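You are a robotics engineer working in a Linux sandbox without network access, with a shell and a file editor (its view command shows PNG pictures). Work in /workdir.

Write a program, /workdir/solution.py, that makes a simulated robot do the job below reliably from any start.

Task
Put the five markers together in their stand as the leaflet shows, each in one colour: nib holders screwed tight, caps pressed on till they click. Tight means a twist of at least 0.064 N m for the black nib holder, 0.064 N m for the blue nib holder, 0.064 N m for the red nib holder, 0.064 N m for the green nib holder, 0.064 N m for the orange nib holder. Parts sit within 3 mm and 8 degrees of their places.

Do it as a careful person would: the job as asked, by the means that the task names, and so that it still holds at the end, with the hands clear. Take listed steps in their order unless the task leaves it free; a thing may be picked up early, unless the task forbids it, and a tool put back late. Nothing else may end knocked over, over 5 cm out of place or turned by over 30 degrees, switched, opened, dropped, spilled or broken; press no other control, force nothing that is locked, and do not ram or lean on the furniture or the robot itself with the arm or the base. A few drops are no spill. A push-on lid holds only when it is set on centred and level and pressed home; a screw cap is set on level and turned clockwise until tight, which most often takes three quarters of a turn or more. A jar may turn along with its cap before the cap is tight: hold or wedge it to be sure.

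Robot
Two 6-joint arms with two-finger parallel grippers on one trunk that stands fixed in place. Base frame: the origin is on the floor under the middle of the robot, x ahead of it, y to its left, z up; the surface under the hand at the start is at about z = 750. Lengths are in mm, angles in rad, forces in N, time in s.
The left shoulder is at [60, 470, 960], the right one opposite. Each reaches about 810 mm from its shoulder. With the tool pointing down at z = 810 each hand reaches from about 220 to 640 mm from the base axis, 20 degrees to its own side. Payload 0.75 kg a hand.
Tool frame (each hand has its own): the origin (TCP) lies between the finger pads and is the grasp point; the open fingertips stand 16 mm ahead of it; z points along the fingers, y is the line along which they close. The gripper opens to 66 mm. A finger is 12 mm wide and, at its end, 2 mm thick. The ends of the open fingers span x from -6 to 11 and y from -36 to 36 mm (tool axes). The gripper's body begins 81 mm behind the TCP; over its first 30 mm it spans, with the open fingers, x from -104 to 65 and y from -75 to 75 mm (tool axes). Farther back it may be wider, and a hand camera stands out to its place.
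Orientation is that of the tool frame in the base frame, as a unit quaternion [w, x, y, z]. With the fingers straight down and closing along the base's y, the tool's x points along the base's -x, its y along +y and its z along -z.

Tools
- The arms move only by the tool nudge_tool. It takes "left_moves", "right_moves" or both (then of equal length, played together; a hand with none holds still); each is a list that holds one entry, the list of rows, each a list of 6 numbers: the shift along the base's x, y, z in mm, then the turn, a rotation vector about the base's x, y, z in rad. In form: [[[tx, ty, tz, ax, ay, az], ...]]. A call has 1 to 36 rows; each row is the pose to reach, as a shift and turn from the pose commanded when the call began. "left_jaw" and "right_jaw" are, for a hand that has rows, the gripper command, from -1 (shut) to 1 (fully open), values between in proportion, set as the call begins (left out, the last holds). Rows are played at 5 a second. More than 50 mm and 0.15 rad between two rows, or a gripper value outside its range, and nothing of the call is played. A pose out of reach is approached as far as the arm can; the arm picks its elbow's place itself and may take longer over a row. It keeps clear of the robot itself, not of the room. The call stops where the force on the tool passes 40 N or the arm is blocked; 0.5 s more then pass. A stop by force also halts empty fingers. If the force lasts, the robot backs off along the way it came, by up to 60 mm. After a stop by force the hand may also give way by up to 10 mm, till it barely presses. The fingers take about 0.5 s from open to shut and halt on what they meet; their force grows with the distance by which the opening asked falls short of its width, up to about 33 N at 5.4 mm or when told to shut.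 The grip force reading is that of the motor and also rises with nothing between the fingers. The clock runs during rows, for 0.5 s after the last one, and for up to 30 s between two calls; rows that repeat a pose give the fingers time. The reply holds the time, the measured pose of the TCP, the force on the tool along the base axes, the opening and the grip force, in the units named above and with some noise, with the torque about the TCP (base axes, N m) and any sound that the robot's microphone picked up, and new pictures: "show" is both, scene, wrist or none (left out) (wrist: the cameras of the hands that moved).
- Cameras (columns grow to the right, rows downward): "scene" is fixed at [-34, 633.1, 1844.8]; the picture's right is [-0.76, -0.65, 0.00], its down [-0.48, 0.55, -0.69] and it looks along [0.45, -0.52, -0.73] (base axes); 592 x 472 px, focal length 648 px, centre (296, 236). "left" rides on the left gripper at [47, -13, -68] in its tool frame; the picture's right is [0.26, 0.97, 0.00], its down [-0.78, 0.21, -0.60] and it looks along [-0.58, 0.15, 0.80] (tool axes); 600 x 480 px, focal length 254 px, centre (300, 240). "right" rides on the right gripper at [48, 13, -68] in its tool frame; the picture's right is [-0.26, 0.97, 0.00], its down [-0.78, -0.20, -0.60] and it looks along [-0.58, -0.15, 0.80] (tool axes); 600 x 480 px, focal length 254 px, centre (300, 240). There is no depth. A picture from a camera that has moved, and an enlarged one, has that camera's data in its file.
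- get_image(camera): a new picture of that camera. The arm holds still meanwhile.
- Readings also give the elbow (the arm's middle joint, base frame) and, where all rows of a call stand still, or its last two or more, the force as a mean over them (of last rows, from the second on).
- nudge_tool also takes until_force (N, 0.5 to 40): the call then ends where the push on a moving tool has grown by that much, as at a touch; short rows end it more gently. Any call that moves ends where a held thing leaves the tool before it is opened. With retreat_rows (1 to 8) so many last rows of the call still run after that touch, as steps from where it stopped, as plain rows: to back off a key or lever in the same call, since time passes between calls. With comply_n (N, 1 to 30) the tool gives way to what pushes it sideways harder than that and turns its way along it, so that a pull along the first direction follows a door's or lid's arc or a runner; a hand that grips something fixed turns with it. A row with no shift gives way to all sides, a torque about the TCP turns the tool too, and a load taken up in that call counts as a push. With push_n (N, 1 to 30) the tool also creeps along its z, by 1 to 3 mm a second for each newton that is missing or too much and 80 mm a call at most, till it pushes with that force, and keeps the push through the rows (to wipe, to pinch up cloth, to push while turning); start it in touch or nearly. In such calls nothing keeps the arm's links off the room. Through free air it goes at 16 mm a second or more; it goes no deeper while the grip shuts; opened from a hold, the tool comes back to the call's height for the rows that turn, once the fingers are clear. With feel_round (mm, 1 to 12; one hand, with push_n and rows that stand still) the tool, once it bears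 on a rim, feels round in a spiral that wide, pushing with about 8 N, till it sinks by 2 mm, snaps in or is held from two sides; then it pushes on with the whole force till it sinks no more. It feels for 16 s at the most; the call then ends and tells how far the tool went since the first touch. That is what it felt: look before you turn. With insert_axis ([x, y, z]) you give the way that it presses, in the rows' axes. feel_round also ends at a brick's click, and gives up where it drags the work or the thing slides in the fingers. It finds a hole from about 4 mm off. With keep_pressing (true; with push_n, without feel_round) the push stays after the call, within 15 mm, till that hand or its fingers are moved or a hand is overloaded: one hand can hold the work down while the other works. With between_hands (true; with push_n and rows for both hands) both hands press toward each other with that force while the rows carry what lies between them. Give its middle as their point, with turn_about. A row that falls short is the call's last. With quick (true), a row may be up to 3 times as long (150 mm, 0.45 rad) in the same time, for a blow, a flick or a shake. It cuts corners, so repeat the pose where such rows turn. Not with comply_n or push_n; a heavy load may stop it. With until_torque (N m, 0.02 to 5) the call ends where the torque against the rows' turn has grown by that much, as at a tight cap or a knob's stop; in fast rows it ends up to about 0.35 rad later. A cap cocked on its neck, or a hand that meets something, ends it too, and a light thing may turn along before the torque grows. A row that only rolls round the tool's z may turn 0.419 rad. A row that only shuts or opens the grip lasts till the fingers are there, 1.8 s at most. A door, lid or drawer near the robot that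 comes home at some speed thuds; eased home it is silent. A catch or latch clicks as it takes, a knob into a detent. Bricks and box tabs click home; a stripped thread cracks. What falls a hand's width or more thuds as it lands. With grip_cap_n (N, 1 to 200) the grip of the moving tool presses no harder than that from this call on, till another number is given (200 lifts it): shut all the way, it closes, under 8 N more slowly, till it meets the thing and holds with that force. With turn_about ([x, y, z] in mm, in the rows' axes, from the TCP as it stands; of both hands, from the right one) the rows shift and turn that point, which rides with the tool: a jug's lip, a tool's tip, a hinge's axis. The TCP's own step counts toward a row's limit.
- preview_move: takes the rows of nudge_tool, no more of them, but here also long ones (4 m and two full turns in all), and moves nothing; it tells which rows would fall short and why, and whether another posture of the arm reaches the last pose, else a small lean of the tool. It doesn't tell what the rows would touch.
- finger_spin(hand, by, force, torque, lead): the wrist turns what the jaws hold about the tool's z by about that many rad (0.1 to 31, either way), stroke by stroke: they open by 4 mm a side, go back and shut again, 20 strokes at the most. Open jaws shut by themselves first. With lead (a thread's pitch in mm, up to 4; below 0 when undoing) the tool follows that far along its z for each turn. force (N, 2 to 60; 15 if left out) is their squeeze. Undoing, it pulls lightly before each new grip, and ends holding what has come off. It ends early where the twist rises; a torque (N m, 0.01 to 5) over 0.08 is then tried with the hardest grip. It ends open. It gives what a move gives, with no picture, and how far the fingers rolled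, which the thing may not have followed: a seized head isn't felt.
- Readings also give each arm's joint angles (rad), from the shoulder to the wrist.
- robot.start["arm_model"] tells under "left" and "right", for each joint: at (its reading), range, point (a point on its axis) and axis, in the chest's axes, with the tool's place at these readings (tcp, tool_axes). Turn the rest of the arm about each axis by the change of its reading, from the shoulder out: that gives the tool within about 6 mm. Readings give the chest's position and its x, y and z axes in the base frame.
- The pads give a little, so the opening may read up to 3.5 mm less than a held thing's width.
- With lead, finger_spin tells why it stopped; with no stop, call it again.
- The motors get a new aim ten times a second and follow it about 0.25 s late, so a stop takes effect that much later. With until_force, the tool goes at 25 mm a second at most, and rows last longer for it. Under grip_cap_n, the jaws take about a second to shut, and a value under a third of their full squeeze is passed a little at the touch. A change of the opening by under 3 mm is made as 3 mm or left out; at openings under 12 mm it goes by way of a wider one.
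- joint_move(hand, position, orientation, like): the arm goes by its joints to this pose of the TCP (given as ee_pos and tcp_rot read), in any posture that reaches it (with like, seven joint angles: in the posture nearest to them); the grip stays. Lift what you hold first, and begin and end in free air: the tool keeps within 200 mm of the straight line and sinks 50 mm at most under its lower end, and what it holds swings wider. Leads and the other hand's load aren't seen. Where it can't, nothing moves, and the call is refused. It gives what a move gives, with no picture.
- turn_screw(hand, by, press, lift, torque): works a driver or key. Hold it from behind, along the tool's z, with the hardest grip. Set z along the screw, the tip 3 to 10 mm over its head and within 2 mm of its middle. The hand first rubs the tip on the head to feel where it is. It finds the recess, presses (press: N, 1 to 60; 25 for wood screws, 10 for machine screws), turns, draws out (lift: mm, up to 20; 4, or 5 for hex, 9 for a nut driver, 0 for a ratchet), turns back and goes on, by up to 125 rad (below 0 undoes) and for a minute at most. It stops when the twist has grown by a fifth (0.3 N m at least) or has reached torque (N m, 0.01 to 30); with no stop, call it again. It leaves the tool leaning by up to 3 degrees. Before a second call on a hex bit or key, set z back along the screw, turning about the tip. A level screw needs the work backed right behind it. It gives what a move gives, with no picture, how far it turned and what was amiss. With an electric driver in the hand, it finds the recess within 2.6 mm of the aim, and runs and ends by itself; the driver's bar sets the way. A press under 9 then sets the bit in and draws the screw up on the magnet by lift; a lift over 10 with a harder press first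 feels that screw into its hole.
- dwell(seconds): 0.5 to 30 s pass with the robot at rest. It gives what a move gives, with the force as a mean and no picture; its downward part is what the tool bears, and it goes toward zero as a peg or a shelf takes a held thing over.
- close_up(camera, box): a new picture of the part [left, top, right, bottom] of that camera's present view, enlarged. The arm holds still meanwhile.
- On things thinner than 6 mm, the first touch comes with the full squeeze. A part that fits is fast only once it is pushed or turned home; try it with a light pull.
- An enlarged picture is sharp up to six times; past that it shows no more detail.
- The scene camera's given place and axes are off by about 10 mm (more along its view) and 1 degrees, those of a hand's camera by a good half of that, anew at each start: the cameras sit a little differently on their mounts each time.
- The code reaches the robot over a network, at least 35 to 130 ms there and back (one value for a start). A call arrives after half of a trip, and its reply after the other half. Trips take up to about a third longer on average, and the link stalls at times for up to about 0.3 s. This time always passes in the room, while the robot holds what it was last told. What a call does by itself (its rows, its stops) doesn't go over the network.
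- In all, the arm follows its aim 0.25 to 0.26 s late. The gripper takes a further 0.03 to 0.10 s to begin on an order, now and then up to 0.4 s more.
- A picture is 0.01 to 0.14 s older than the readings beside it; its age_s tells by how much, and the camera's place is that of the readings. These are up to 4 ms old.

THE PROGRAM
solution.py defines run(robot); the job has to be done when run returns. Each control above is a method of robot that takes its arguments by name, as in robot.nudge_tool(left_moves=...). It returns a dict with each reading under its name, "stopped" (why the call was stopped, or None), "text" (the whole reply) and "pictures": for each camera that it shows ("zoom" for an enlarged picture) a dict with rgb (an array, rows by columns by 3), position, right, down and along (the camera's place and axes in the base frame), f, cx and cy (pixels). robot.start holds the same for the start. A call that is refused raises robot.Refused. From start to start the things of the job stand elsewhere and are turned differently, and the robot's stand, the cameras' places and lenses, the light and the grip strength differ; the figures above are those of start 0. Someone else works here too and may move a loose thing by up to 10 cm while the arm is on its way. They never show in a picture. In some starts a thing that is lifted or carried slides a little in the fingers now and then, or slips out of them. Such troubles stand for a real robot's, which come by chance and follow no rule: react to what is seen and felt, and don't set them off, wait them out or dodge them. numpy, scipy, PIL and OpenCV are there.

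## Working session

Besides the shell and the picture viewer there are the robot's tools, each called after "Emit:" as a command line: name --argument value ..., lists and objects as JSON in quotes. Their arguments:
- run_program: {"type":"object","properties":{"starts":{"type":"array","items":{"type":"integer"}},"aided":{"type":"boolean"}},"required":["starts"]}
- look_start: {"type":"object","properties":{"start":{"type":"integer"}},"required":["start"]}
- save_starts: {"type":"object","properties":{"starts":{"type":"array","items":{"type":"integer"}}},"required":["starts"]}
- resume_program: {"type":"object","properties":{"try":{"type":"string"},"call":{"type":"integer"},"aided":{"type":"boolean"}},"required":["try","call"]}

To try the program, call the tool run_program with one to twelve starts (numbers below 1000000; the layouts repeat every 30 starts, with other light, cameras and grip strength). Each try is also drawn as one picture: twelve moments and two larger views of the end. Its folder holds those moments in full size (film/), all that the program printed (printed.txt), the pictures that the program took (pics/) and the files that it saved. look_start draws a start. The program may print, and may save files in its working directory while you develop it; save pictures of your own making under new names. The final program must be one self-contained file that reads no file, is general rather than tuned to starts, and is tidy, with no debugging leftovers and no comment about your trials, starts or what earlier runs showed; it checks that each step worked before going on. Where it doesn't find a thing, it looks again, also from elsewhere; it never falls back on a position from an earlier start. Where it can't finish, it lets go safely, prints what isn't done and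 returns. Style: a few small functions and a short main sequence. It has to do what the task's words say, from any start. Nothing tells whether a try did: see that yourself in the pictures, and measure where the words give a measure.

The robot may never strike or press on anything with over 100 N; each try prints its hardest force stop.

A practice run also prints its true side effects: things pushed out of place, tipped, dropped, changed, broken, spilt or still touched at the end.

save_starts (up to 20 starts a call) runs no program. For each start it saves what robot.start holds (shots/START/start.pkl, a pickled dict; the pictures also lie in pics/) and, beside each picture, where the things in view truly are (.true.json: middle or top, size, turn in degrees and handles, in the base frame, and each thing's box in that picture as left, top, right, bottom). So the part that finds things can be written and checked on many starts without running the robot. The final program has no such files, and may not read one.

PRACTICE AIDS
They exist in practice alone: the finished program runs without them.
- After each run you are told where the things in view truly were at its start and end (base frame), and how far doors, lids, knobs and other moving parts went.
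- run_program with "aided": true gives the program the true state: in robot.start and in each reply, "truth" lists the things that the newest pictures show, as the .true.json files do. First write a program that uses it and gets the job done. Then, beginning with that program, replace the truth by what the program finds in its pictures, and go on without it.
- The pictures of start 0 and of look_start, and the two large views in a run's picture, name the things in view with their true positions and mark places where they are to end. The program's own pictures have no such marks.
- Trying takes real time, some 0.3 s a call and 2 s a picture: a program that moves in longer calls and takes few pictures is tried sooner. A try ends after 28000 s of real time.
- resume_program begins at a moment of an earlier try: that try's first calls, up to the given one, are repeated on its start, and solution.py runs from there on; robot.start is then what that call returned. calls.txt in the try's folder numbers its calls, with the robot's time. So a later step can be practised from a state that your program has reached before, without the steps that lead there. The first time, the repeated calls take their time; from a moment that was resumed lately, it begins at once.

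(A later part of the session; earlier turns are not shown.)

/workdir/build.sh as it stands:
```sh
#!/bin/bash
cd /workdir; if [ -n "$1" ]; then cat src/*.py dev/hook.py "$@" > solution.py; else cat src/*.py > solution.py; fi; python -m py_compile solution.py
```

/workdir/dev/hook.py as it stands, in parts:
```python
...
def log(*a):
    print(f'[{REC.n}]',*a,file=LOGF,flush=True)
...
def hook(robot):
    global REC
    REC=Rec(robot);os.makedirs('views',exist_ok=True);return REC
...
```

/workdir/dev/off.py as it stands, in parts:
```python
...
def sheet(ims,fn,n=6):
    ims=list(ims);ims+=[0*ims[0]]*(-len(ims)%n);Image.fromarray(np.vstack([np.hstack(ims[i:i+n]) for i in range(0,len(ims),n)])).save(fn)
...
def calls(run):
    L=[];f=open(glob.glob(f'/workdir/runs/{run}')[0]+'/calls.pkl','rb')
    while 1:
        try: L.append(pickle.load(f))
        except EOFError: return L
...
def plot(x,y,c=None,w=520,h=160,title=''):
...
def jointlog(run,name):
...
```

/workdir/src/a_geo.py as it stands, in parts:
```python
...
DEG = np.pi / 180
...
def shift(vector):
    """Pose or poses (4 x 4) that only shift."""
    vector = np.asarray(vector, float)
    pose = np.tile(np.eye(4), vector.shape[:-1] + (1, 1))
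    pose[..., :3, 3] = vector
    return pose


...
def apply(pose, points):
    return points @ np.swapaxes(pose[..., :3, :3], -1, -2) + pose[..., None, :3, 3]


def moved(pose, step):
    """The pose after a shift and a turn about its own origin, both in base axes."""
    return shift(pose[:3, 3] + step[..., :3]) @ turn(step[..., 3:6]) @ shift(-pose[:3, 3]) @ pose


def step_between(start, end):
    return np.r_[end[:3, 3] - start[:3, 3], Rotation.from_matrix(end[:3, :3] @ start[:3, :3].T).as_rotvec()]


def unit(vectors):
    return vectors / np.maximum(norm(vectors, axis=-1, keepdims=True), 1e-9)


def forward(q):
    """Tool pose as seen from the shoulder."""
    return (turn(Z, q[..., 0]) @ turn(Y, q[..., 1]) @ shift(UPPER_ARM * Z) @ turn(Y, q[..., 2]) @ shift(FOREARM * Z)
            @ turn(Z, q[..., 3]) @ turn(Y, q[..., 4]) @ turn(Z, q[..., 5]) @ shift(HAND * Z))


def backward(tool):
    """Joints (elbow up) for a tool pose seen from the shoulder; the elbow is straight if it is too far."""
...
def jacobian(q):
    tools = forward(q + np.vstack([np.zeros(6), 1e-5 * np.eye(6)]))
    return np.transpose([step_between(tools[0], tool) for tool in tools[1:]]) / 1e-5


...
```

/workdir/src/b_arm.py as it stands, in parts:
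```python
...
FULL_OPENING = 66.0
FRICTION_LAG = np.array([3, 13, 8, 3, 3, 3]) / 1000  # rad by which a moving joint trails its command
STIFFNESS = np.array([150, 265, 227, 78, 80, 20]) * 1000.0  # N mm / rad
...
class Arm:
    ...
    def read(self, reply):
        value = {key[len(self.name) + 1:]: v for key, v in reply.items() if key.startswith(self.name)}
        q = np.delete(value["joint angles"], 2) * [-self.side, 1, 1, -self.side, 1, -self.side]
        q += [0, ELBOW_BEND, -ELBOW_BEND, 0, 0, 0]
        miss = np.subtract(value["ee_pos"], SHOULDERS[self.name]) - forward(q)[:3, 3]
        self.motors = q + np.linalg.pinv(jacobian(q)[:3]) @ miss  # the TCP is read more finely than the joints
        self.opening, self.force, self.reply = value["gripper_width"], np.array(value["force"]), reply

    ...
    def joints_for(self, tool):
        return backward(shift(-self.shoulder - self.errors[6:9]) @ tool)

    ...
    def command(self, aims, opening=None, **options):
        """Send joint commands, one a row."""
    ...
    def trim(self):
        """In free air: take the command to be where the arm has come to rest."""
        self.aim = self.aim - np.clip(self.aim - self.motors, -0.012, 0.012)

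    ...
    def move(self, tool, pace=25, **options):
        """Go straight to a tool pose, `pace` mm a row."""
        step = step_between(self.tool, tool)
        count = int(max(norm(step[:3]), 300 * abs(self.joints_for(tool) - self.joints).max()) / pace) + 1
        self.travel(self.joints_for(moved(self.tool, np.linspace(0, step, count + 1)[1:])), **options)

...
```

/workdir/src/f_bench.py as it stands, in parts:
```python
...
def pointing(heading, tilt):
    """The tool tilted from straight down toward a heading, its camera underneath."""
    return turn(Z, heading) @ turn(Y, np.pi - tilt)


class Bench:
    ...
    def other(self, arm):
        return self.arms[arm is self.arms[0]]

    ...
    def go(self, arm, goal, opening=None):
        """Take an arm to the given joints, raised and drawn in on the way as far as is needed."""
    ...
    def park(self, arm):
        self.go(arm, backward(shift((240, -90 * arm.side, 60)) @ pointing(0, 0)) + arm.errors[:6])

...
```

```bash
cd /workdir && cat > dev/e9.py <<'E'
def run(robot):
    robot=hook(robot);b=Bench(robot);seed=int(robot.start['left_ee_pos'][0]*10);rng=np.random.default_rng(seed)
    a=b.arms[seed%2];b.park(b.other(a));tilt=rng.choice([30,40,50])
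    T=shift((0,rng.uniform(-30,60)*a.side,150))@pointing(-.75*a.side,tilt*DEG);b.go(a,a.joints_for(T));a.read(robot.dwell(seconds=15));a.aim=a.motors
    D=[]
    for rep in range(2):
      for dither,ramp_rows,scale in itertools.product((0,1),(1,4),(1,.6)):
        for i in range(9):
            G=moved(T,rng.uniform(-1,1,6)*(1.5,1.5,1.5,.005,.005,.005));q0=a.joints;q=a.joints_for(G);lead=np.clip((q-q0)/.001,-1,1)*FRICTION_LAG*scale
            rows=[q0+.6*lead]*(ramp_rows>1)+list(np.linspace(q0+.6*lead,q+lead,ramp_rows+1)[1:])+[q+lead]*2;rows=np.array(rows)
            if dither: rows[-2::-2,1]-=.005*np.sign(lead[1])
            a.command(np.vstack([rows,q]));a.aim=a.motors
            D.append(dict(v=(dither,ramp_rows,scale),e=q-q0,dq=a.joints-q0,err=step_between(G,a.tool),i=i,q=q))
    pickle.dump(D,open('id.pkl','wb'))
E
./build.sh dev/e9.py
cat > tmp/f3.py <<'E'
exec(open('/workdir/dev/off.py').read())
R=sorted(glob.glob(f'runs/{sys.argv[1]}*/id.pkl'));A=[pickle.load(open(f,'rb')) for f in R]
for D in A: print(D[0]['q'])
ims=[]
for v in sorted({d['v'] for d in A[0]}):
    S=[d for D in A for d in D if d['v']==v and d['i']];E=np.array([d['err'] for d in S]);J=np.array([(d['dq']-d['e'])*np.sign(d['e']) for d in S])*1000
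    print(v,'lat rms',np.sqrt((E[:,:2]**2).sum(1).mean()).round(2),'z',E[:,2].std().round(2),'over',J.mean(0),'sd',J.std(0))
    c=[k%5 for k,D in enumerate(A) for d in D if d['v']==v and d['i']]
    if v[1]>1: ims+=[plot([1000*d['e'][j] for d in S],[1000*d['dq'][j] for d in S],c,300,220,f'{v} j{j}') for j in (0,1,2,4)]
sheet(ims,'tmp/m.png',4)
E
```

```text
(no output)
```

Emit:
run_program --starts '[5,6,13]'

```text
start 5: the program ran to its end; ended at 284 s after 147 calls; force stops 0; side effects: none; picture: runs/012_start5/film.png
truly, at the start (base frame, mm): black barrel middle [537.0, 406.0, 794.0], turned 40.0 degrees; black ink cartridge middle [562.0, 260.0, 800.0], turned -90.0 degrees; blue barrel middle [614.0, 340.0, 799.0], turned -90.0 degrees; blue ink cartridge middle [406.0, 260.0, 800.0], turned -90.0 degrees; red barrel middle [406.0, 340.0, 799.0], turned -90.0 degrees; red ink cartridge middle [614.0, 260.0, 800.0], turned -90.0 degrees; green barrel middle [458.0, 340.0, 799.0], turned -90.0 degrees; green ink cartridge middle [510.0, 260.0, 800.0], turned -90.0 degrees; orange barrel middle [682.0, 361.0, 794.0], turned 91.0 degrees; orange ink cartridge middle [458.0, 260.0, 800.0], turned -90.0 degrees; black nib holder middle [714.0, -380.0, 777.0], turned 180.0 degrees; black marker cap middle [614.0, -340.0, 777.0], turned -90.0 degrees; blue nib holder middle [630.0, -254.0, 785.0], turned -134.0 degrees; blue marker cap middle [403.0, -227.0, 777.0], turned -8.0 degrees; red nib holder middle [387.0, -155.0, 777.0], turned 36.0 degrees; red marker cap middle [525.0, -416.0, 769.0], turned -126.0 degrees
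truly, at the end (base frame, mm): black barrel middle [537.0, 406.0, 794.0], turned 40.0 degrees; black ink cartridge middle [562.0, 260.0, 800.0], turned -90.0 degrees; blue barrel middle [614.0, 340.0, 799.0], turned -90.0 degrees; blue ink cartridge middle [406.0, 260.0, 800.0], turned -90.0 degrees; red barrel middle [406.0, 340.0, 799.0], turned -90.0 degrees; red ink cartridge middle [614.0, 260.0, 800.0], turned -90.0 degrees; green barrel middle [458.0, 340.0, 799.0], turned -90.0 degrees; green ink cartridge middle [510.0, 260.0, 800.0], turned -90.0 degrees; orange barrel middle [682.0, 361.0, 794.0], turned 91.0 degrees; orange ink cartridge middle [458.0, 260.0, 800.0], turned -90.0 degrees; black nib holder middle [714.0, -380.0, 777.0], turned 180.0 degrees; red nib holder middle [387.0, -155.0, 777.0], turned 36.0 degrees; red marker cap middle [525.0, -416.0, 769.0], turned -126.0 degrees; green nib holder middle [553.0, -188.0, 777.0], turned -140.0 degrees; orange nib holder middle [409.0, -51.0, 777.0], turned -113.0 degrees; orange marker cap middle [624.0, -123.0, 769.0], turned 113.0 degrees

start 6: the program ran to its end; ended at 282 s after 147 calls; force stops 0; side effects: none; picture: runs/012_start6/film.png
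truly, at the start (base frame, mm): black barrel middle [394.0, -18.0, 794.0], turned -105.0 degrees; black ink cartridge middle [562.0, 160.0, 800.0], turned -90.0 degrees; blue barrel middle [614.0, 240.0, 799.0], turned -90.0 degrees; blue ink cartridge middle [406.0, 160.0, 800.0], turned -90.0 degrees; red barrel middle [406.0, 240.0, 799.0], turned -90.0 degrees; red ink cartridge middle [614.0, 160.0, 800.0], turned -90.0 degrees; green barrel middle [458.0, 240.0, 799.0], turned -90.0 degrees; green ink cartridge middle [510.0, 160.0, 800.0], turned -90.0 degrees; orange barrel middle [477.0, 309.0, 794.0], turned 115.0 degrees; orange ink cartridge middle [458.0, 160.0, 800.0], turned -90.0 degrees; black nib holder middle [740.0, -492.0, 777.0], turned 153.0 degrees; black marker cap middle [614.0, -440.0, 777.0], turned -90.0 degrees; blue nib holder middle [626.0, -202.0, 777.0], turned -99.0 degrees; blue marker cap middle [518.0, -502.0, 769.0], turned -31.0 degrees; red nib holder middle [406.0, -197.0, 777.0], turned -169.0 degrees; red marker cap middle [564.0, -462.0, 777.0], turned -20.0 degrees
truly, at the end (base frame, mm): black barrel middle [394.0, -18.0, 794.0], turned -105.0 degrees; black ink cartridge middle [562.0, 160.0, 800.0], turned -90.0 degrees; blue barrel middle [614.0, 240.0, 799.0], turned -90.0 degrees; blue ink cartridge middle [406.0, 160.0, 800.0], turned -90.0 degrees; red barrel middle [406.0, 240.0, 799.0], turned -90.0 degrees; red ink cartridge middle [614.0, 160.0, 800.0], turned -90.0 degrees; green barrel middle [458.0, 240.0, 799.0], turned -90.0 degrees; green ink cartridge middle [510.0, 160.0, 800.0], turned -90.0 degrees; orange ink cartridge middle [458.0, 160.0, 800.0], turned -90.0 degrees; black nib holder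 middle [740.0, -492.0, 777.0], turned 153.0 degrees; black marker cap middle [614.0, -440.0, 777.0], turned -90.0 degrees; blue nib holder middle [626.0, -202.0, 777.0], turned -99.0 degrees; blue marker cap middle [518.0, -502.0, 769.0], turned -31.0 degrees; red nib holder middle [406.0, -197.0, 777.0], turned -169.0 degrees; red marker cap middle [564.0, -462.0, 777.0], turned -20.0 degrees; green nib holder middle [524.0, -303.0, 777.0], turned -83.0 degrees

start 13: the program ran to its end; ended at 284 s after 147 calls; force stops 0; side effects: none; picture: runs/012_start13/film.png
truly, at the start (base frame, mm): black barrel middle [736.0, 320.0, 794.0], turned -82.0 degrees; black ink cartridge middle [562.0, 260.0, 800.0], turned -90.0 degrees; blue barrel middle [614.0, 340.0, 799.0], turned -90.0 degrees; blue ink cartridge middle [406.0, 260.0, 800.0], turned -90.0 degrees; red barrel middle [406.0, 340.0, 799.0], turned -90.0 degrees; red ink cartridge middle [614.0, 260.0, 800.0], turned -90.0 degrees; green barrel middle [458.0, 340.0, 799.0], turned -90.0 degrees; green ink cartridge middle [510.0, 260.0, 800.0], turned -90.0 degrees; orange barrel middle [609.0, 161.0, 794.0], turned -99.0 degrees; orange ink cartridge middle [458.0, 260.0, 800.0], turned -90.0 degrees; black nib holder middle [391.0, -6.0, 777.0], turned 58.0 degrees; black marker cap middle [614.0, -340.0, 777.0], turned -90.0 degrees; blue nib holder middle [384.0, -402.0, 777.0], turned -142.0 degrees; blue marker cap middle [415.0, -76.0, 769.0], turned -112.0 degrees; red nib holder middle [407.0, -166.0, 777.0], turned -16.0 degrees; red marker cap middle [518.0, -413.0, 769.0], turned 146.0 degrees
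truly, at the end (base frame, mm): black barrel middle [736.0, 320.0, 794.0], turned -82.0 degrees; black ink cartridge middle [562.0, 260.0, 800.0], turned -90.0 degrees; blue barrel middle [614.0, 340.0, 799.0], turned -90.0 degrees; blue ink cartridge middle [406.0, 260.0, 800.0], turned -90.0 degrees; red barrel middle [406.0, 340.0, 799.0], turned -90.0 degrees; red ink cartridge middle [614.0, 260.0, 800.0], turned -90.0 degrees; green barrel middle [458.0, 340.0, 799.0], turned -90.0 degrees; green ink cartridge middle [510.0, 260.0, 800.0], turned -90.0 degrees; orange barrel middle [609.0, 161.0, 794.0], turned -99.0 degrees; orange ink cartridge middle [458.0, 260.0, 800.0], turned -90.0 degrees; black nib holder middle [391.0, -6.0, 777.0], turned 58.0 degrees; black marker cap middle [614.0, -340.0, 777.0], turned -90.0 degrees; blue nib holder middle [384.0, -402.0, 777.0], turned -142.0 degrees; blue marker cap middle [415.0, -76.0, 769.0], turned -112.0 degrees; red marker cap middle [518.0, -413.0, 769.0], turned 146.0 degrees; green nib holder middle [728.0, -284.0, 777.0], turned -139.0 degrees
```

```bash
cd /workdir && python tmp/f3.py 012
```

```text
[ 0.84  0.99  0.83 -0.1   0.62  0.14]
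[ 0.81  0.93  0.95 -0.07  0.57  0.1 ]
[-0.81  0.86  1.16  0.18  0.25 -0.21]
(0, 1, 0.6) lat rms 1.57 z 2.37 over [-0.54 -2.84 -1.38  2.39  1.51  2.55] sd [ 1.5   2.36  3.68 11.71  4.39 11.6 ]
(0, 1, 1) lat rms 1.57 z 2.42 over [ 0.09 -1.95  2.75  0.24  0.9   0.62] sd [ 1.38  2.6   5.66 10.91  4.29 11.32]
(0, 4, 0.6) lat rms 1.5 z 2.38 over [-0.88 -2.49 -1.15  2.59  1.81  2.19] sd [1.11 2.62 4.21 9.33 4.34 9.98]
(0, 4, 1) lat rms 1.73 z 2.71 over [ 0.26 -2.09  2.06  3.06  2.56  3.69] sd [ 1.7   2.9   4.84 10.24  3.56 10.25]
(1, 1, 0.6) lat rms 1.28 z 2.8 over [-0.68 -3.42 -1.91  3.83 -0.4   4.21] sd [1.15 3.2  4.19 9.18 4.41 9.74]
(1, 1, 1) lat rms 1.59 z 3.22 over [ 0.24 -2.44  2.23  0.36  2.22  0.78] sd [1.53 3.12 4.23 7.62 4.62 7.74]
(1, 4, 0.6) lat rms 1.39 z 2.25 over [-0.59 -2.81  0.04  1.    1.5  -1.31] sd [1.42 2.38 4.09 8.1  4.7  8.5 ]
(1, 4, 1) lat rms 1.57 z 3.17 over [ 0.25 -2.23  3.14  2.04  1.68  2.86] sd [1.3  2.84 4.4  8.56 4.12 9.61]
```

View /workdir/tmp/m.png

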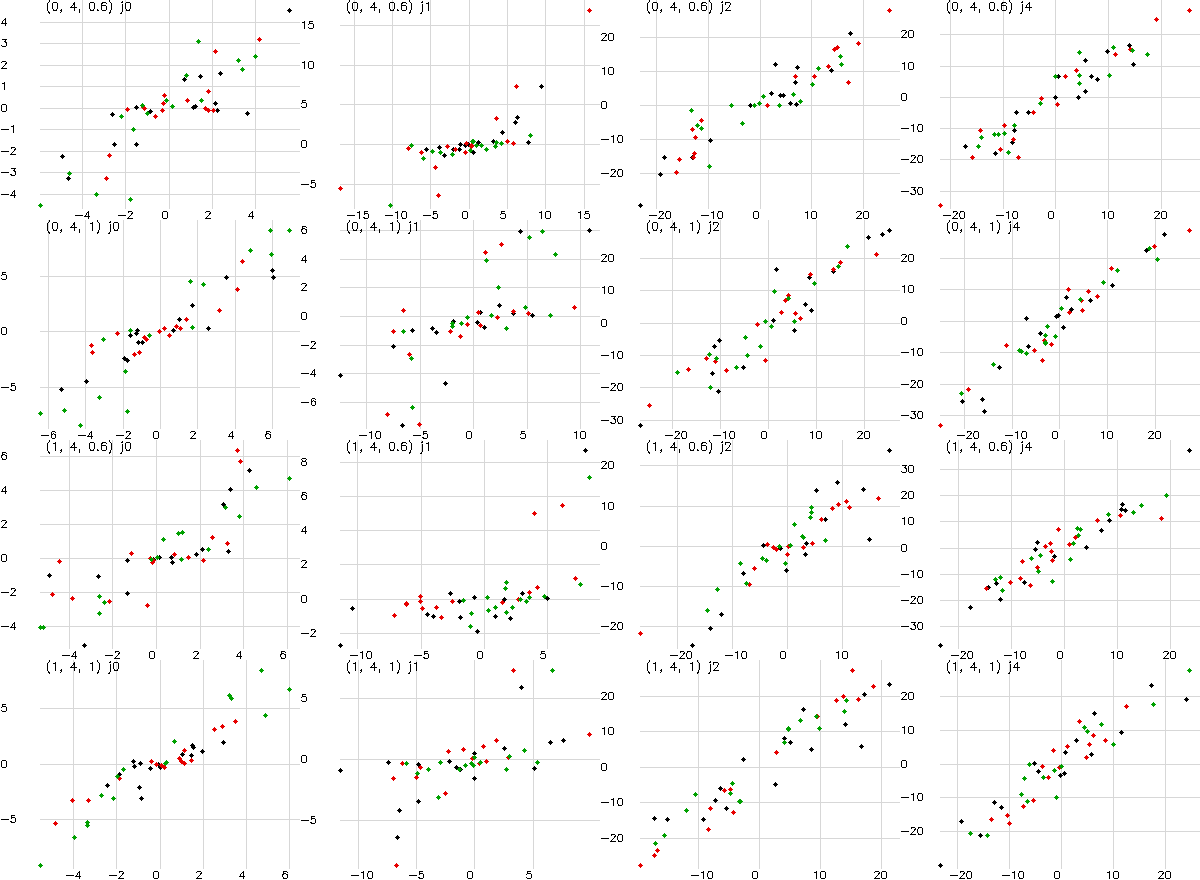

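```bash
cd /workdir && cat > tmp/f4.py <<'E'
exec(open('/workdir/dev/off.py').read())
ims=[]
for s in (13,5):
    name='left' if 'left_moves' in calls(f'012_start{s}')[-1]['call'][1] else 'right'
    L=jointlog(f'012_start{s}',name)[3:]
    dq=np.array([b['q']-a['q'] for a,b in zip(L,L[1:])])*1000;lq=np.array([b['lead']-b['q'] for b in L[1:]])*1000;c=(np.arange(len(dq))//36)%2
    ims+=[plot(dq[:,j],lq[:,j],c,400,260,f'{s} j{j} lead-q vs dq') for j in (0,1,2,3,4)]+[plot(np.arange(len(dq)),lq[:,4],dq[:,4]>0,400,260,'j4 vs n')]
sheet(ims,'tmp/m.png',3)
E
python tmp/f4.py
```

```text
(no output)
```

View /workdir/tmp/m.png

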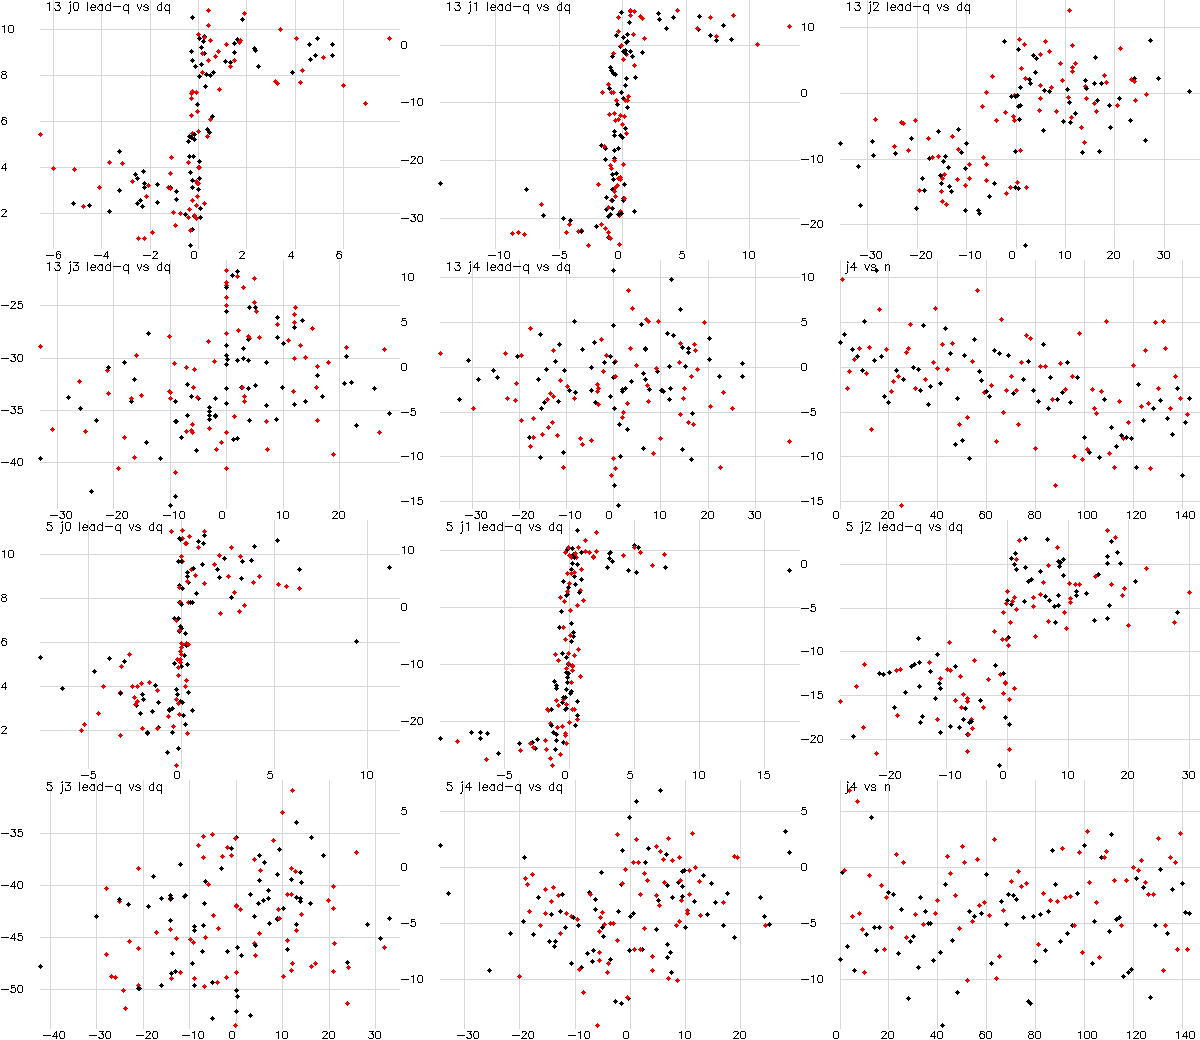

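```bash
cd /workdir && cat > tmp/f5.py <<'E'
exec(open('/workdir/dev/off.py').read())
for s in (5,6,13):
    name='left' if 'left_moves' in calls(f'012_start{s}')[-1]['call'][1] else 'right'
    L=jointlog(f'012_start{s}',name)[3:];q0=L[0]['q'];J=jacobian(q0);J[:3]/=1000;Ji=inv(J)
    Q=np.array([d['q']-q0 for d in L[1:]]);seq=[];ends=[];c=np.zeros(6)
    for d in L[1:]:
        R=np.array(d['c']['call'][1][name+'_moves'][0])/np.repeat([1000,1],3)+c
        for a,b in zip([c,*R],R): seq+=[(a+b)/2,b]
        c=R[-1];seq+=[c]*4;ends.append(len(seq)-1);seq+=[c]*2
    P=np.array(list(itertools.product((.001,.01,.03,.05,.1,.2),(0,.3,.5,1,1.5,2),(1,3,5,10,20),(.1,.3,1),(.3,.5,1))));lam,tp,tr,w,g=P.T
    W=np.ones((len(P),6));W[:,3:]=w[:,None];JW=W[:,:,None]*J;G=g[:,None,None]*JW.swapaxes(1,2)@inv(JW@JW.swapaxes(1,2)+lam[:,None,None]**2*np.eye(6))*W[:,None]
    ik=np.zeros((len(P),6));q=ik.copy();F=np.array([3,17,6,1,1,1])/1000;out=[];ends=set(ends)
    for k,t in enumerate(seq):
        for it in range(8):
            e=t-ik@J.T;on=(norm(e[:,:3],axis=1)>tp/1000)|(norm(e[:,3:],axis=1)>tr/1000)
            ik[on]+=(G[on]@e[on,:,None])[...,0]
        q+=(ik-q)*.005;q=np.clip(q,ik-F,ik+F)
        if k in ends: out.append(q.copy())
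    E=(np.array(out)-Q[:,None])[20:];E=np.diff(E,axis=0).std(0)*707
    print(s,'exact',E[2])
    for i in np.argsort(E[:,2]+E[:,4])[:6]: print(P[i],E[i])
E
python tmp/f5.py
```

```text
5 exact [0.77 0.94 2.74 4.17 2.99 4.74]
[0.1 0.  5.  0.1 0.3] [0.77 0.96 2.68 4.59 2.86 4.86]
[ 0.1  0.  10.   0.1  0.3] [0.77 0.96 2.68 4.59 2.86 4.86]
[ 0.1  0.  20.   0.1  0.3] [0.77 0.96 2.68 4.59 2.86 4.86]
[0.1 0.  1.  0.1 0.3] [0.77 0.96 2.68 4.59 2.86 4.86]
[0.1 0.  3.  0.1 0.3] [0.77 0.96 2.68 4.59 2.86 4.86]
[0.1 0.3 1.  0.1 0.3] [0.76 0.97 2.71 4.71 2.84 4.92]
6 exact [ 1.2   0.81  2.66 10.22  2.73 10.44]
[0.05 0.3  5.   0.1  0.5 ] [ 1.83  0.71  2.35 18.14  2.72 18.61]
[0.05 0.3  5.   0.1  1.  ] [ 1.84  0.77  2.42 19.54  2.66 20.06]
[ 0.05  0.3  20.    0.1   0.5 ] [ 1.87  0.71  2.33 19.12  2.76 19.66]
[ 0.05  0.3  10.    0.1   0.5 ] [ 1.87  0.71  2.33 19.12  2.76 19.66]
[ 0.03  0.5  20.    0.1   1.  ] [ 1.75  0.77  2.38 16.37  2.71 16.8 ]
[ 0.03  0.5  10.    0.1   1.  ] [ 1.75  0.77  2.38 16.37  2.71 16.8 ]
13 exact [0.72 1.49 3.99 4.1  3.64 4.47]
[ 0.   1.  20.   0.1  1. ] [0.72 1.49 3.92 4.03 3.62 4.41]
[ 0.   1.  10.   0.1  1. ] [0.72 1.49 3.92 4.03 3.62 4.41]
[ 0.   1.  20.   0.3  1. ] [0.72 1.49 3.92 4.04 3.62 4.41]
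[ 0.   1.  10.   0.3  1. ] [0.72 1.49 3.92 4.04 3.62 4.41]
[ 0.  1. 10.  1.  1.] [0.72 1.49 3.92 4.04 3.62 4.41]
[ 0.  1. 20.  1.  1.] [0.72 1.49 3.92 4.04 3.62 4.41]
```

```bash
cd /workdir && ./lg 010 | grep -v pic | cut -c1-110 | sed -n '9,25p;34,52p'; cat > tmp/f6.py <<'E'
exec(open('/workdir/dev/off.py').read())
for s in (5,13):
    name='left' if 'left_moves' in calls(f'012_start{s}')[-1]['call'][1] else 'right'
    L=jointlog(f'012_start{s}',name)[3:]
    g=lambda k:np.array([d[k] for d in L])*1000
    q,aim,lead=g('q'),g('aim'),g('lead');dq=np.diff(q,axis=0);da=np.diff(aim,axis=0);q,aim,lead=q[1:],aim[1:],lead[1:]
    for j in (2,4):
        y=(q-aim)[:,j];A=np.c_[(lead-aim)[:,[1,2,4]],da[:,[1,2,4]],np.ones(len(y)),np.linspace(-1,1,len(y))];c=np.linalg.lstsq(A,y)[0];r=y-A@c
        print(s,j,y.std().round(2),c,r.std().round(2),'ac',np.corrcoef(r[1:],r[:-1])[0,1].round(2))
E
python tmp/f6.py; grep -c . runs/012_start5/calls.txt; python - <<'E'
exec(open('/workdir/dev/off.py').read())
C=calls('012_start5');print(C[30]['text'][-420:]);print(C[30].keys());print(C[0]['arm_model']['left'])
E
```

```text
[12] 0 233.1 [1.5 -2.34 -10.69 0.56 0.64 -0.46] [0. 28. -16. -4. -0. 10.] [-3.3 4.4 0.6]
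[13] 0 233.9 [1.5 -2.34 -10.69 0.56 0.64 -0.46] [0. 28. -16. -4. -0. 10.] [-3.6 3.7 0.3]
[14] 0 234.8 [1.5 -2.34 -10.69 0.56 0.64 -0.46] [0. 28. -16. -4. -0. 10.] [-2.8 4.4 0.2]
[15] 0 235.5 [1.5 -2.34 -10.79 0.56 0.64 -0.46] [0. 28. -16. -4. -0. 10.] [-3.2 3.4 1.2]
[16] 0 236.4 [1.5 -2.34 -10.79 0.56 0.64 -0.46] [0. 28. -16. -4. -0. 10.] [-2.6 2.6 0.4]
[17] rot 237.2 [1.5 -2.34 -10.79 0.56 0.64 -0.46] [0. 28. -16. -4. -0. 10.] [-3.1 3.2 0.3]
[18] rot 237.9 [1.5 -2.33 -10.8 0.66 0.6 -0.5 ] [-0. 28. -16. -2. 0. 10.] [-3.2 4.1 0.5]
[19] rot 238.8 [1.5 -2.33 -10.8 0.66 0.6 -0.5 ] [-0. 28. -16. -2. 0. 10.] [-2.6 3. 0.4]
[20] rot 239.6 [1.61 -2.33 -10.8 0.65 0.58 -0.5 ] [-0. 28. -16. -2. -0. 10.] [-5.7 5.2 -0.3]
[21] rot 240.3 [0.05 -2.94 -11.41 0.57 1.15 -0.66] [-0. 29. -18. -13. 5. 18.] [-12.2 13.3 -1.7]
[22] rot 241.1 [0.05 -2.84 -11.41 0.58 1.15 -0.65] [-0. 29. -18. -13. 5. 18.] [-11.3 11.8 -1.9]
[23] rot 241.9 [0.15 -2.94 -11.31 0.56 1.13 -0.65] [-0. 29. -18. -13. 5. 18.] [-10.6 10.4 -1.3]
[24] rot 242.7 [0.35 -2.95 -11.21 0.54 1.13 -0.62] [0. 30. -19. -13. 6. 18.] [-8.8 10.8 -2.9]
[25] rot 243.5 [0.36 -3.04 -11.11 0.53 1.12 -0.63] [0. 30. -20. -13. 6. 18.] [-10. 9.3 -2.1]
[26] rot 244.3 [-0.31 -3.29 -10.03 0.4 1.63 -0.79] [2. 29. -26. -25. 14. 29.] [-13.8 12.4 -2.1]
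[27] rot 245.1 [-0.21 -3.39 -9.93 0.39 1.62 -0.78] [2. 30. -27. -25. 14. 29.] [-13.1 12.8 -0.9]
[28] rot 245.9 [-0.1 -3.39 -9.83 0.38 1.61 -0.78] [2. 30. -27. -25. 14. 29.] [-10.8 11.9 -1.4]
[39] 0 271.0 [-0.68 4.63 -7.51 0.26 1.53 0.04] [10. 5. 7. -40. 8. 33.] [0.1 -1. 0.3]
[40] 0 271.8 [-0.68 4.63 -7.51 0.26 1.53 0.04] [10. 5. 7. -40. 8. 33.] [1.7 -0.3 0.1]
[41] 0 272.6 [-0.77 4.64 -7.61 0.24 1.51 0.03] [10. 5. 8. -40. 7. 33.] [1.1 -1.6 0. ]
[42] 0 273.4 [-0.77 4.64 -7.61 0.24 1.51 0.03] [10. 5. 8. -40. 7. 33.] [1.2 -1.2 0.3]
[43] 0 274.2 [-0.77 4.64 -7.61 0.24 1.51 0.03] [10. 5. 8. -40. 7. 33.] [1.1 -1. -0.3]
[44] rot 275.0 [-0.77 4.64 -7.61 0.24 1.51 0.03] [10. 5. 8. -40. 7. 33.] [-0.3 0.9 0.1]
[45] rot 275.8 [-2.67 5.47 -8.52 0.53 2.32 0.13] [10. 4. 6. -51. 22. 38.] [-9.5 10.8 -0.7]
[46] rot 276.6 [-2.67 5.37 -8.32 0.53 2.32 0.13] [10. 4. 6. -51. 23. 38.] [-9.5 9.7 -1.8]
[47] rot 277.4 [-2.57 5.27 -8.22 0.51 2.3 0.12] [10. 4. 5. -51. 23. 38.] [-8.5 9.6 -0.6]
[48] rot 278.2 [-4.44 3.78 -8.59 0.33 2.8 -0.49] [11. 5. 3. -79. 27. 66.] [-9.7 9.4 -2.1]
[49] rot 279.0 [-4.34 3.68 -8.39 0.32 2.78 -0.49] [11. 5. 3. -79. 27. 66.] [-10.2 10. -1.5]
[50] rot 279.9 [-4.24 2.98 -5.12 0.42 3.25 -0.57] [12. 5. -12. -91. 49. 76.] [-8.2 8.8 0.7]
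[51] rot 280.8 [-3.6 3.03 -4.75 0.27 3.13 -0.33] [12. 5. -12. -86. 45. 68.] [-5.2 5.2 2. ]
[52] rot 281.6 [-4.69 2.41 -4.69 0.4 3.5 -0.57] [11. 6. -16. -96. 55. 78.] [-12.5 12.8 0.1]
[53] rot 282.4 [-4.59 2.42 -4.59 0.39 3.49 -0.56] [11. 6. -17. -96. 55. 78.] [-12. 12.2 0.2]
[54] rot 283.2 [-5. 2.06 -4.49 0.3 4.02 -0.67] [13. 8. -23. -112. 65. 90.] [-12.9 11.7 0.4]
[55] rot 284.0 [-4.8 1.97 -4.39 0.29 4. -0.66] [13. 8. -24. -112. 65. 90.] [-11.7 11.3 -0.4]
5 2 3.29 [ 0.03  0.33  0.14  0.03 -0.11  0.09  8.64  1.05] 2.8 ac 0.14
5 4 3.23 [ 0.11  0.03  0.21 -0.05 -0.07 -0.07  3.73 -0.64] 2.99 ac 0.06
13 2 4.69 [ 0.09  0.4   0.17  0.06 -0.04  0.08  4.91 -3.97] 3.63 ac 0.23
13 4 4.34 [ 0.05  0.1   0.14  0.09 -0.09 -0.06  2.03  3.43] 3.59 ac 0.07
147
cp_rot: [0.321, -0.342, 0.874, 0.127]
right_force: [10.5, 11.2, -0.1]
right_moment: [-0.31, 0.1, 0.01]
right_gripper_width: 66.0
right_grasp_force: 0.2
right_joint angles: [0.808, 0.723, 0.0, 1.159, -0.073, 0.557, 0.11]
right_elbow: [227.9, -294.0, 1146.0]
right joints allow a turn about the tool's z of: [2.967, -3.142]
chest position: [0.0, -0.1, 960.1]
chest axes: [[1.0, 0.0, 0.0], [0.0, 1.0, 0.0], [0.0, 0.0, 1.0]]
dict_keys(['stopped', 'text', 'time', 'left_ee_pos', 'left_tcp_rot', 'left_force', 'left_moment', 'left_gripper_width', 'left_grasp_force', 'left_joint angles', 'left_elbow', 'right_ee_pos', 'right_tcp_rot', 'right_force', 'right_moment', 'right_gripper_width', 'right_grasp_force', 'right_joint angles', 'right_elbow', "right joints allow a turn about the tool's z of", 'chest position', 'chest axes', 'call', 'wall', 'n'])
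{'at': [0.87109, 0.0939, 0.0, 1.33657, 0.00175, 1.72683, 0.86882], 'range': [[-3.05433, 3.05433], [-1.81514, 1.22173], [0.0, 0.0], [0.03491, 3.10669], [-3.05433, 3.05433], [-1.8326, 2.19911], [-3.05433, 3.05433]], 'point': [[60.0, 470.0, -48.0], [60.0, 470.0, 0.0], [60.0, 470.0, 0.0], [116.3, 403.1, 293.1], [243.9, 251.6, 321.1], [307.6, 175.9, 335.0], [306.4, 177.0, 230.3]], 'axis': [[0.0, 0.0, -1.0], [0.765, 0.644, 0.0], [0.0, 0.0, 0.0], [0.765, 0.644, 0.0], [-0.6377, 0.7575, -0.1398], [0.7652, 0.6438, -0.0017], [0.0115, -0.011, 0.9999]], 'slides': [False, False, False, False, False, False, False], 'tcp': [305.4, 178.1, 135.3], 'tool_axes': [[-0.9999, 0.0016, 0.0107], [0.0017, 0.9999, 0.0109], [-0.0107, 0.011, -0.9999]]}
```

```bash
cd /workdir && cat > dev/e10.py <<'E'
def run(robot):
    robot=hook(robot);b=Bench(robot);a=b.arms[0];b.park(b.other(a))
    T=shift((0,30,150))@pointing(-.75,40*DEG);b.go(a,a.joints_for(T));a.read(robot.dwell(seconds=15));a.aim=a.motors
    E=np.eye(6)/1000
    def series(tag,n,rows,J=(4,)):
        q0=a.aim;m0=a.motors;out=[]
        for i in range(1,n+1): a.command(q0+np.array(rows(i)));out.append(1000*(a.motors-m0))
        for j in J: log(tag,j,*[f'{o[j]:.0f}' for o in out])
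    series('A dither only',12,lambda i:[8*E[1],0*E[1]],(2,3,4,5))
    series('B q5 1.5 dither',24,lambda i:[8*E[1]+1.5*i*E[4],1.5*i*E[4]])
    series('B back',24,lambda i:[8*E[1]-1.5*i*E[4],-1.5*i*E[4]])
    series('E q5 1.5',24,lambda i:[1.5*i*E[4]])
    series('E back',24,lambda i:[-1.5*i*E[4]])
    series('D outback',12,lambda i:[30*E[4],30*E[4],0*E[4]],(2,3,4,5))
    series('F outback+1.5',20,lambda i:[(30+1.5*i)*E[4]]*2+[1.5*i*E[4]])
    series('G q4 1.5',20,lambda i:[1.5*i*E[3]],(3,))
    series('H q3 1.5',24,lambda i:[1.5*i*E[2]],(2,4))
    series('I q1 1',20,lambda i:[i*E[0]],(0,3))
E
./build.sh dev/e10.py
```

```text
(no output)
```

Emit:
run_program --starts '[5]'

```text
start 5: the program ran to its end; ended at 215 s after 207 calls; force stops 0; side effects: none; picture: runs/013_start5/film.png
truly, at the start (base frame, mm): black barrel middle [537.0, 406.0, 794.0], turned 40.0 degrees; black ink cartridge middle [562.0, 260.0, 800.0], turned -90.0 degrees; blue barrel middle [614.0, 340.0, 799.0], turned -90.0 degrees; blue ink cartridge middle [406.0, 260.0, 800.0], turned -90.0 degrees; red barrel middle [406.0, 340.0, 799.0], turned -90.0 degrees; red ink cartridge middle [614.0, 260.0, 800.0], turned -90.0 degrees; green barrel middle [458.0, 340.0, 799.0], turned -90.0 degrees; green ink cartridge middle [510.0, 260.0, 800.0], turned -90.0 degrees; orange barrel middle [682.0, 361.0, 794.0], turned 91.0 degrees; orange ink cartridge middle [458.0, 260.0, 800.0], turned -90.0 degrees; black nib holder middle [714.0, -380.0, 777.0], turned 180.0 degrees; black marker cap middle [614.0, -340.0, 777.0], turned -90.0 degrees; blue nib holder middle [630.0, -254.0, 785.0], turned -134.0 degrees; blue marker cap middle [403.0, -227.0, 777.0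], turned -8.0 degrees; red nib holder middle [387.0, -155.0, 777.0], turned 36.0 degrees; red marker cap middle [525.0, -416.0, 769.0], turned -126.0 degrees
truly, at the end (base frame, mm): black barrel middle [537.0, 406.0, 794.0], turned 40.0 degrees; black ink cartridge middle [562.0, 260.0, 800.0], turned -90.0 degrees; blue barrel middle [614.0, 340.0, 799.0], turned -90.0 degrees; blue ink cartridge middle [406.0, 260.0, 800.0], turned -90.0 degrees; red barrel middle [406.0, 340.0, 799.0], turned -90.0 degrees; red ink cartridge middle [614.0, 260.0, 800.0], turned -90.0 degrees; green barrel middle [458.0, 340.0, 799.0], turned -90.0 degrees; green ink cartridge middle [510.0, 260.0, 800.0], turned -90.0 degrees; orange barrel middle [682.0, 361.0, 794.0], turned 91.0 degrees; orange ink cartridge middle [458.0, 260.0, 800.0], turned -90.0 degrees; black nib holder middle [714.0, -380.0, 777.0], turned 180.0 degrees; black marker cap middle [614.0, -340.0, 777.0], turned -90.0 degrees; blue nib holder middle [630.0, -254.0, 785.0], turned -134.0 degrees; blue marker cap middle [403.0, -227.0, 777.0], turned -8.0 degrees; red nib holder middle [387.0, -155.0, 777.0], turned 36.0 degrees; red marker cap middle [525.0, -416.0, 769.0], turned -126.0 degrees
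```

```bash
cd /workdir && ./lg 013
```

```text
[15] A dither only 2 2 3 2 3 2 3 2 2 2 1 2 2
[15] A dither only 3 -0 -0 -5 -5 -5 -5 -5 -5 -5 -5 -5 -5
[15] A dither only 4 -3 -5 -1 1 2 0 0 2 -1 -1 -1 -1
[15] A dither only 5 0 0 0 0 0 0 0 0 0 0 0 0
[39] B q5 1.5 dither 4 0 1 5 5 1 12 10 9 8 12 10 17 21 19 19 17 22 24 23 25 30 32 32 33
[63] B back 4 -2 -2 -4 -0 -9 -7 -9 -9 -12 -13 -10 -14 -18 -16 -23 -23 -21 -19 -21 -28 -28 -28 -30 -32
[87] E q5 1.5 4 2 2 2 0 0 7 7 7 7 7 5 12 12 13 13 13 23 23 23 23 23 22 23 29
[111] E back 4 0 0 0 4 -4 -4 -9 -9 -9 -9 -10 -17 -16 -15 -15 -15 -15 -22 -23 -23 -23 -23 -23 -29
[123] D outback 2 -1 -1 -2 -1 -1 -2 -3 -2 -2 -3 -3 -3
[123] D outback 3 7 1 7 3 3 10 8 3 -0 5 7 5
[123] D outback 4 1 5 6 1 3 -0 6 4 2 1 2 -0
[123] D outback 5 -2 4 -8 -5 -5 -5 -5 -2 4 -5 -7 -7
[143] F outback+1.5 4 9 4 13 7 13 6 9 17 11 20 18 16 20 20 19 21 27 24 26 30
[163] G q4 1.5 3 0 -0 -0 0 0 0 0 0 8 8 8 8 8 8 19 19 19 19 19 33
[187] H q3 1.5 2 -0 -0 -0 2 3 6 6 9 11 11 12 15 19 19 19 19 21 22 21 28 29 29 30 33
[187] H q3 1.5 4 -0 -0 0 -4 -5 1 -1 -5 -0 -0 -1 -3 -7 -3 -3 -1 -5 -5 -3 -4 -5 -7 -5 -5
[207] I q1 1 0 0 0 0 1 3 3 3 5 6 7 9 9 11 12 12 15 17 17 18 19
[207] I q1 1 3 0 0 -4 -4 -6 -6 -4 -4 -4 -6 -7 -7 -7 -7 -7 -9 -11 -11 -11 -11
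```

```bash
cd /workdir && sed -i 's/np.array(\[3, 13, 8, 3, 3, 3\])/np.array([3, 16, 6, 1, 1, 1])/' src/b_arm.py && cat > dev/e11.py <<'E'
def run(robot):
    robot=hook(robot);b=Bench(robot);seed=int(robot.start['left_ee_pos'][0]*10);rng=np.random.default_rng(seed)
    a=b.arms[seed%2];b.park(b.other(a));D=[]
    for rep in range(7):
      T=shift((0,rng.uniform(-30,90)*a.side,180))@pointing(-.75*a.side+rng.uniform(-.6,.6),rng.choice([35,40,45])*DEG);b.go(a,a.joints_for(shift(28*Z)@T))
      for step,gain,kick in ((3,.7,0),(3,.7,1.3),(2,.5,0),(2,.5,1.3)):
        G=moved(T,rng.uniform(-1,1,6)*(1.5,1.5,1.5,.005,.005,.005));a.move(shift(28*Z)@T,10);a.trim()
        pt=apply(inv(G),G[None,:3,3]-70*Z);q=a.joints_for(shift(20*Z)@G);lead=np.clip((q-a.joints)/.001,-1,1);a.command([(q+a.joints)/2+lead*FRICTION_LAG,q+lead*FRICTION_LAG])
        tan=unit(jacobian(q)[:3,0]);way=lead[0];M=[]
        for i in range(20):
            miss=(apply(G,pt)-apply(a.tool,pt))[0];M.append((miss@np.cross(tan,Z),miss@tan,miss[2],*step_between(G,a.tool)[3:]/DEG))
            if miss[2]>-1: break
            new=np.sign(miss@tan) if abs(miss@tan)>.4 else way
            v=np.r_[gain*miss[:2],-step]+kick*(new-way)*tan;way=new
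            a.command([backward(shift(v)@forward(a.aim))])
        D.append(((step,gain,kick),np.array(M)))
    pickle.dump(D,open('id.pkl','wb'))
E
./build.sh dev/e11.py
cat > tmp/f7.py <<'E'
exec(open('/workdir/dev/off.py').read())
D=sum([pickle.load(open(f,'rb')) for f in sorted(glob.glob(f'runs/{sys.argv[1]}*/id.pkl'))],[]);ims=[]
for v in sorted({d[0] for d in D}):
    S=[d[1] for d in D if d[0]==v];rms=lambda k:np.sqrt((np.array([m[k] for m in S])**2).mean(0))
    print(v,len(S),'first',rms(0)[:2],'last',rms(-1),'steps',np.mean([len(m) for m in S]))
    M=np.vstack(S);c=np.concatenate([[k%5]*len(m) for k,m in enumerate(S)]);ims+=[plot(M[:,2],M[:,j],c,500,200,f'{v} {j}') for j in (0,1)]
sheet(ims,'tmp/m.png',2)
E
```

```text
(no output)
```

Emit:
run_program --starts '[5,13]'

```text
start 5: the program ran to its end; ended at 331 s after 341 calls; force stops 0; side effects: none; picture: runs/014_start5/film.png
truly, at the start (base frame, mm): black barrel middle [537.0, 406.0, 794.0], turned 40.0 degrees; black ink cartridge middle [562.0, 260.0, 800.0], turned -90.0 degrees; blue barrel middle [614.0, 340.0, 799.0], turned -90.0 degrees; blue ink cartridge middle [406.0, 260.0, 800.0], turned -90.0 degrees; red barrel middle [406.0, 340.0, 799.0], turned -90.0 degrees; red ink cartridge middle [614.0, 260.0, 800.0], turned -90.0 degrees; green barrel middle [458.0, 340.0, 799.0], turned -90.0 degrees; green ink cartridge middle [510.0, 260.0, 800.0], turned -90.0 degrees; orange barrel middle [682.0, 361.0, 794.0], turned 91.0 degrees; orange ink cartridge middle [458.0, 260.0, 800.0], turned -90.0 degrees; black nib holder middle [714.0, -380.0, 777.0], turned 180.0 degrees; black marker cap middle [614.0, -340.0, 777.0], turned -90.0 degrees; blue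 nib holder middle [630.0, -254.0, 785.0], turned -134.0 degrees; blue marker cap middle [403.0, -227.0, 777.0], turned -8.0 degrees; red nib holder middle [387.0, -155.0, 777.0], turned 36.0 degrees; red marker cap middle [525.0, -416.0, 769.0], turned -126.0 degrees
truly, at the end (base frame, mm): black barrel middle [537.0, 406.0, 794.0], turned 40.0 degrees; black ink cartridge middle [562.0, 260.0, 800.0], turned -90.0 degrees; blue barrel middle [614.0, 340.0, 799.0], turned -90.0 degrees; blue ink cartridge middle [406.0, 260.0, 800.0], turned -90.0 degrees; red barrel middle [406.0, 340.0, 799.0], turned -90.0 degrees; red ink cartridge middle [614.0, 260.0, 800.0], turned -90.0 degrees; green barrel middle [458.0, 340.0, 799.0], turned -90.0 degrees; green ink cartridge middle [510.0, 260.0, 800.0], turned -90.0 degrees; orange barrel middle [682.0, 361.0, 794.0], turned 91.0 degrees; orange ink cartridge middle [458.0, 260.0, 800.0], turned -90.0 degrees; black nib holder middle [714.0, -380.0, 777.0], turned 180.0 degrees; black marker cap middle [614.0, -340.0, 777.0], turned -90.0 degrees; blue nib holder middle [630.0, -254.0, 785.0], turned -134.0 degrees; red nib holder middle [387.0, -155.0, 777.0], turned 36.0 degrees; red marker cap middle [525.0, -416.0, 769.0], turned -126.0 degrees; green nib holder middle [553.0, -188.0, 777.0], turned -140.0 degrees

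start 13: the program ran to its end; ended at 310 s after 320 calls; force stops 0; side effects: none; picture: runs/014_start13/film.png
truly, at the start (base frame, mm): black barrel middle [736.0, 320.0, 794.0], turned -82.0 degrees; black ink cartridge middle [562.0, 260.0, 800.0], turned -90.0 degrees; blue barrel middle [614.0, 340.0, 799.0], turned -90.0 degrees; blue ink cartridge middle [406.0, 260.0, 800.0], turned -90.0 degrees; red barrel middle [406.0, 340.0, 799.0], turned -90.0 degrees; red ink cartridge middle [614.0, 260.0, 800.0], turned -90.0 degrees; green barrel middle [458.0, 340.0, 799.0], turned -90.0 degrees; green ink cartridge middle [510.0, 260.0, 800.0], turned -90.0 degrees; orange barrel middle [609.0, 161.0, 794.0], turned -99.0 degrees; orange ink cartridge middle [458.0, 260.0, 800.0], turned -90.0 degrees; black nib holder middle [391.0, -6.0, 777.0], turned 58.0 degrees; black marker cap middle [614.0, -340.0, 777.0], turned -90.0 degrees; blue nib holder middle [384.0, -402.0, 777.0], turned -142.0 degrees; blue marker cap middle [415.0, -76.0, 769.0], turned -112.0 degrees; red nib holder middle [407.0, -166.0, 777.0], turned -16.0 degrees; red marker cap middle [518.0, -413.0, 769.0], turned 146.0 degrees
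truly, at the end (base frame, mm): black barrel middle [736.0, 320.0, 794.0], turned -82.0 degrees; black ink cartridge middle [562.0, 260.0, 800.0], turned -90.0 degrees; blue barrel middle [614.0, 340.0, 799.0], turned -90.0 degrees; blue ink cartridge middle [406.0, 260.0, 800.0], turned -90.0 degrees; red barrel middle [406.0, 340.0, 799.0], turned -90.0 degrees; red ink cartridge middle [614.0, 260.0, 800.0], turned -90.0 degrees; green barrel middle [458.0, 340.0, 799.0], turned -90.0 degrees; green ink cartridge middle [510.0, 260.0, 800.0], turned -90.0 degrees; orange barrel middle [609.0, 161.0, 794.0], turned -99.0 degrees; orange ink cartridge middle [458.0, 260.0, 800.0], turned -90.0 degrees; black nib holder middle [391.0, -6.0, 777.0], turned 58.0 degrees; black marker cap middle [614.0, -340.0, 777.0], turned -90.0 degrees; blue nib holder middle [384.0, -402.0, 777.0], turned -142.0 degrees; blue marker cap middle [415.0, -76.0, 769.0], turned -112.0 degrees; red marker cap middle [518.0, -413.0, 769.0], turned 146.0 degrees; green nib holder middle [728.0, -284.0, 777.0], turned -139.0 degrees
```

```bash
cd /workdir && python tmp/f7.py 014
```

```text
(2, 0.5, 0) 14 first [1.12 0.91] last [0.54 0.62 1.5  0.55 0.62 0.31] steps 12.571428571428571
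(2, 0.5, 1.3) 14 first [1.02 1.05] last [0.83 0.62 1.42 0.47 0.52 0.25] steps 12.0
(3, 0.7, 0) 14 first [1.33 1.46] last [0.65 0.6  1.43 0.41 0.57 0.34] steps 9.428571428571429
(3, 0.7, 1.3) 14 first [1.08 1.06] last [0.78 0.75 0.57 0.33 0.38 0.32] steps 7.857142857142857
```

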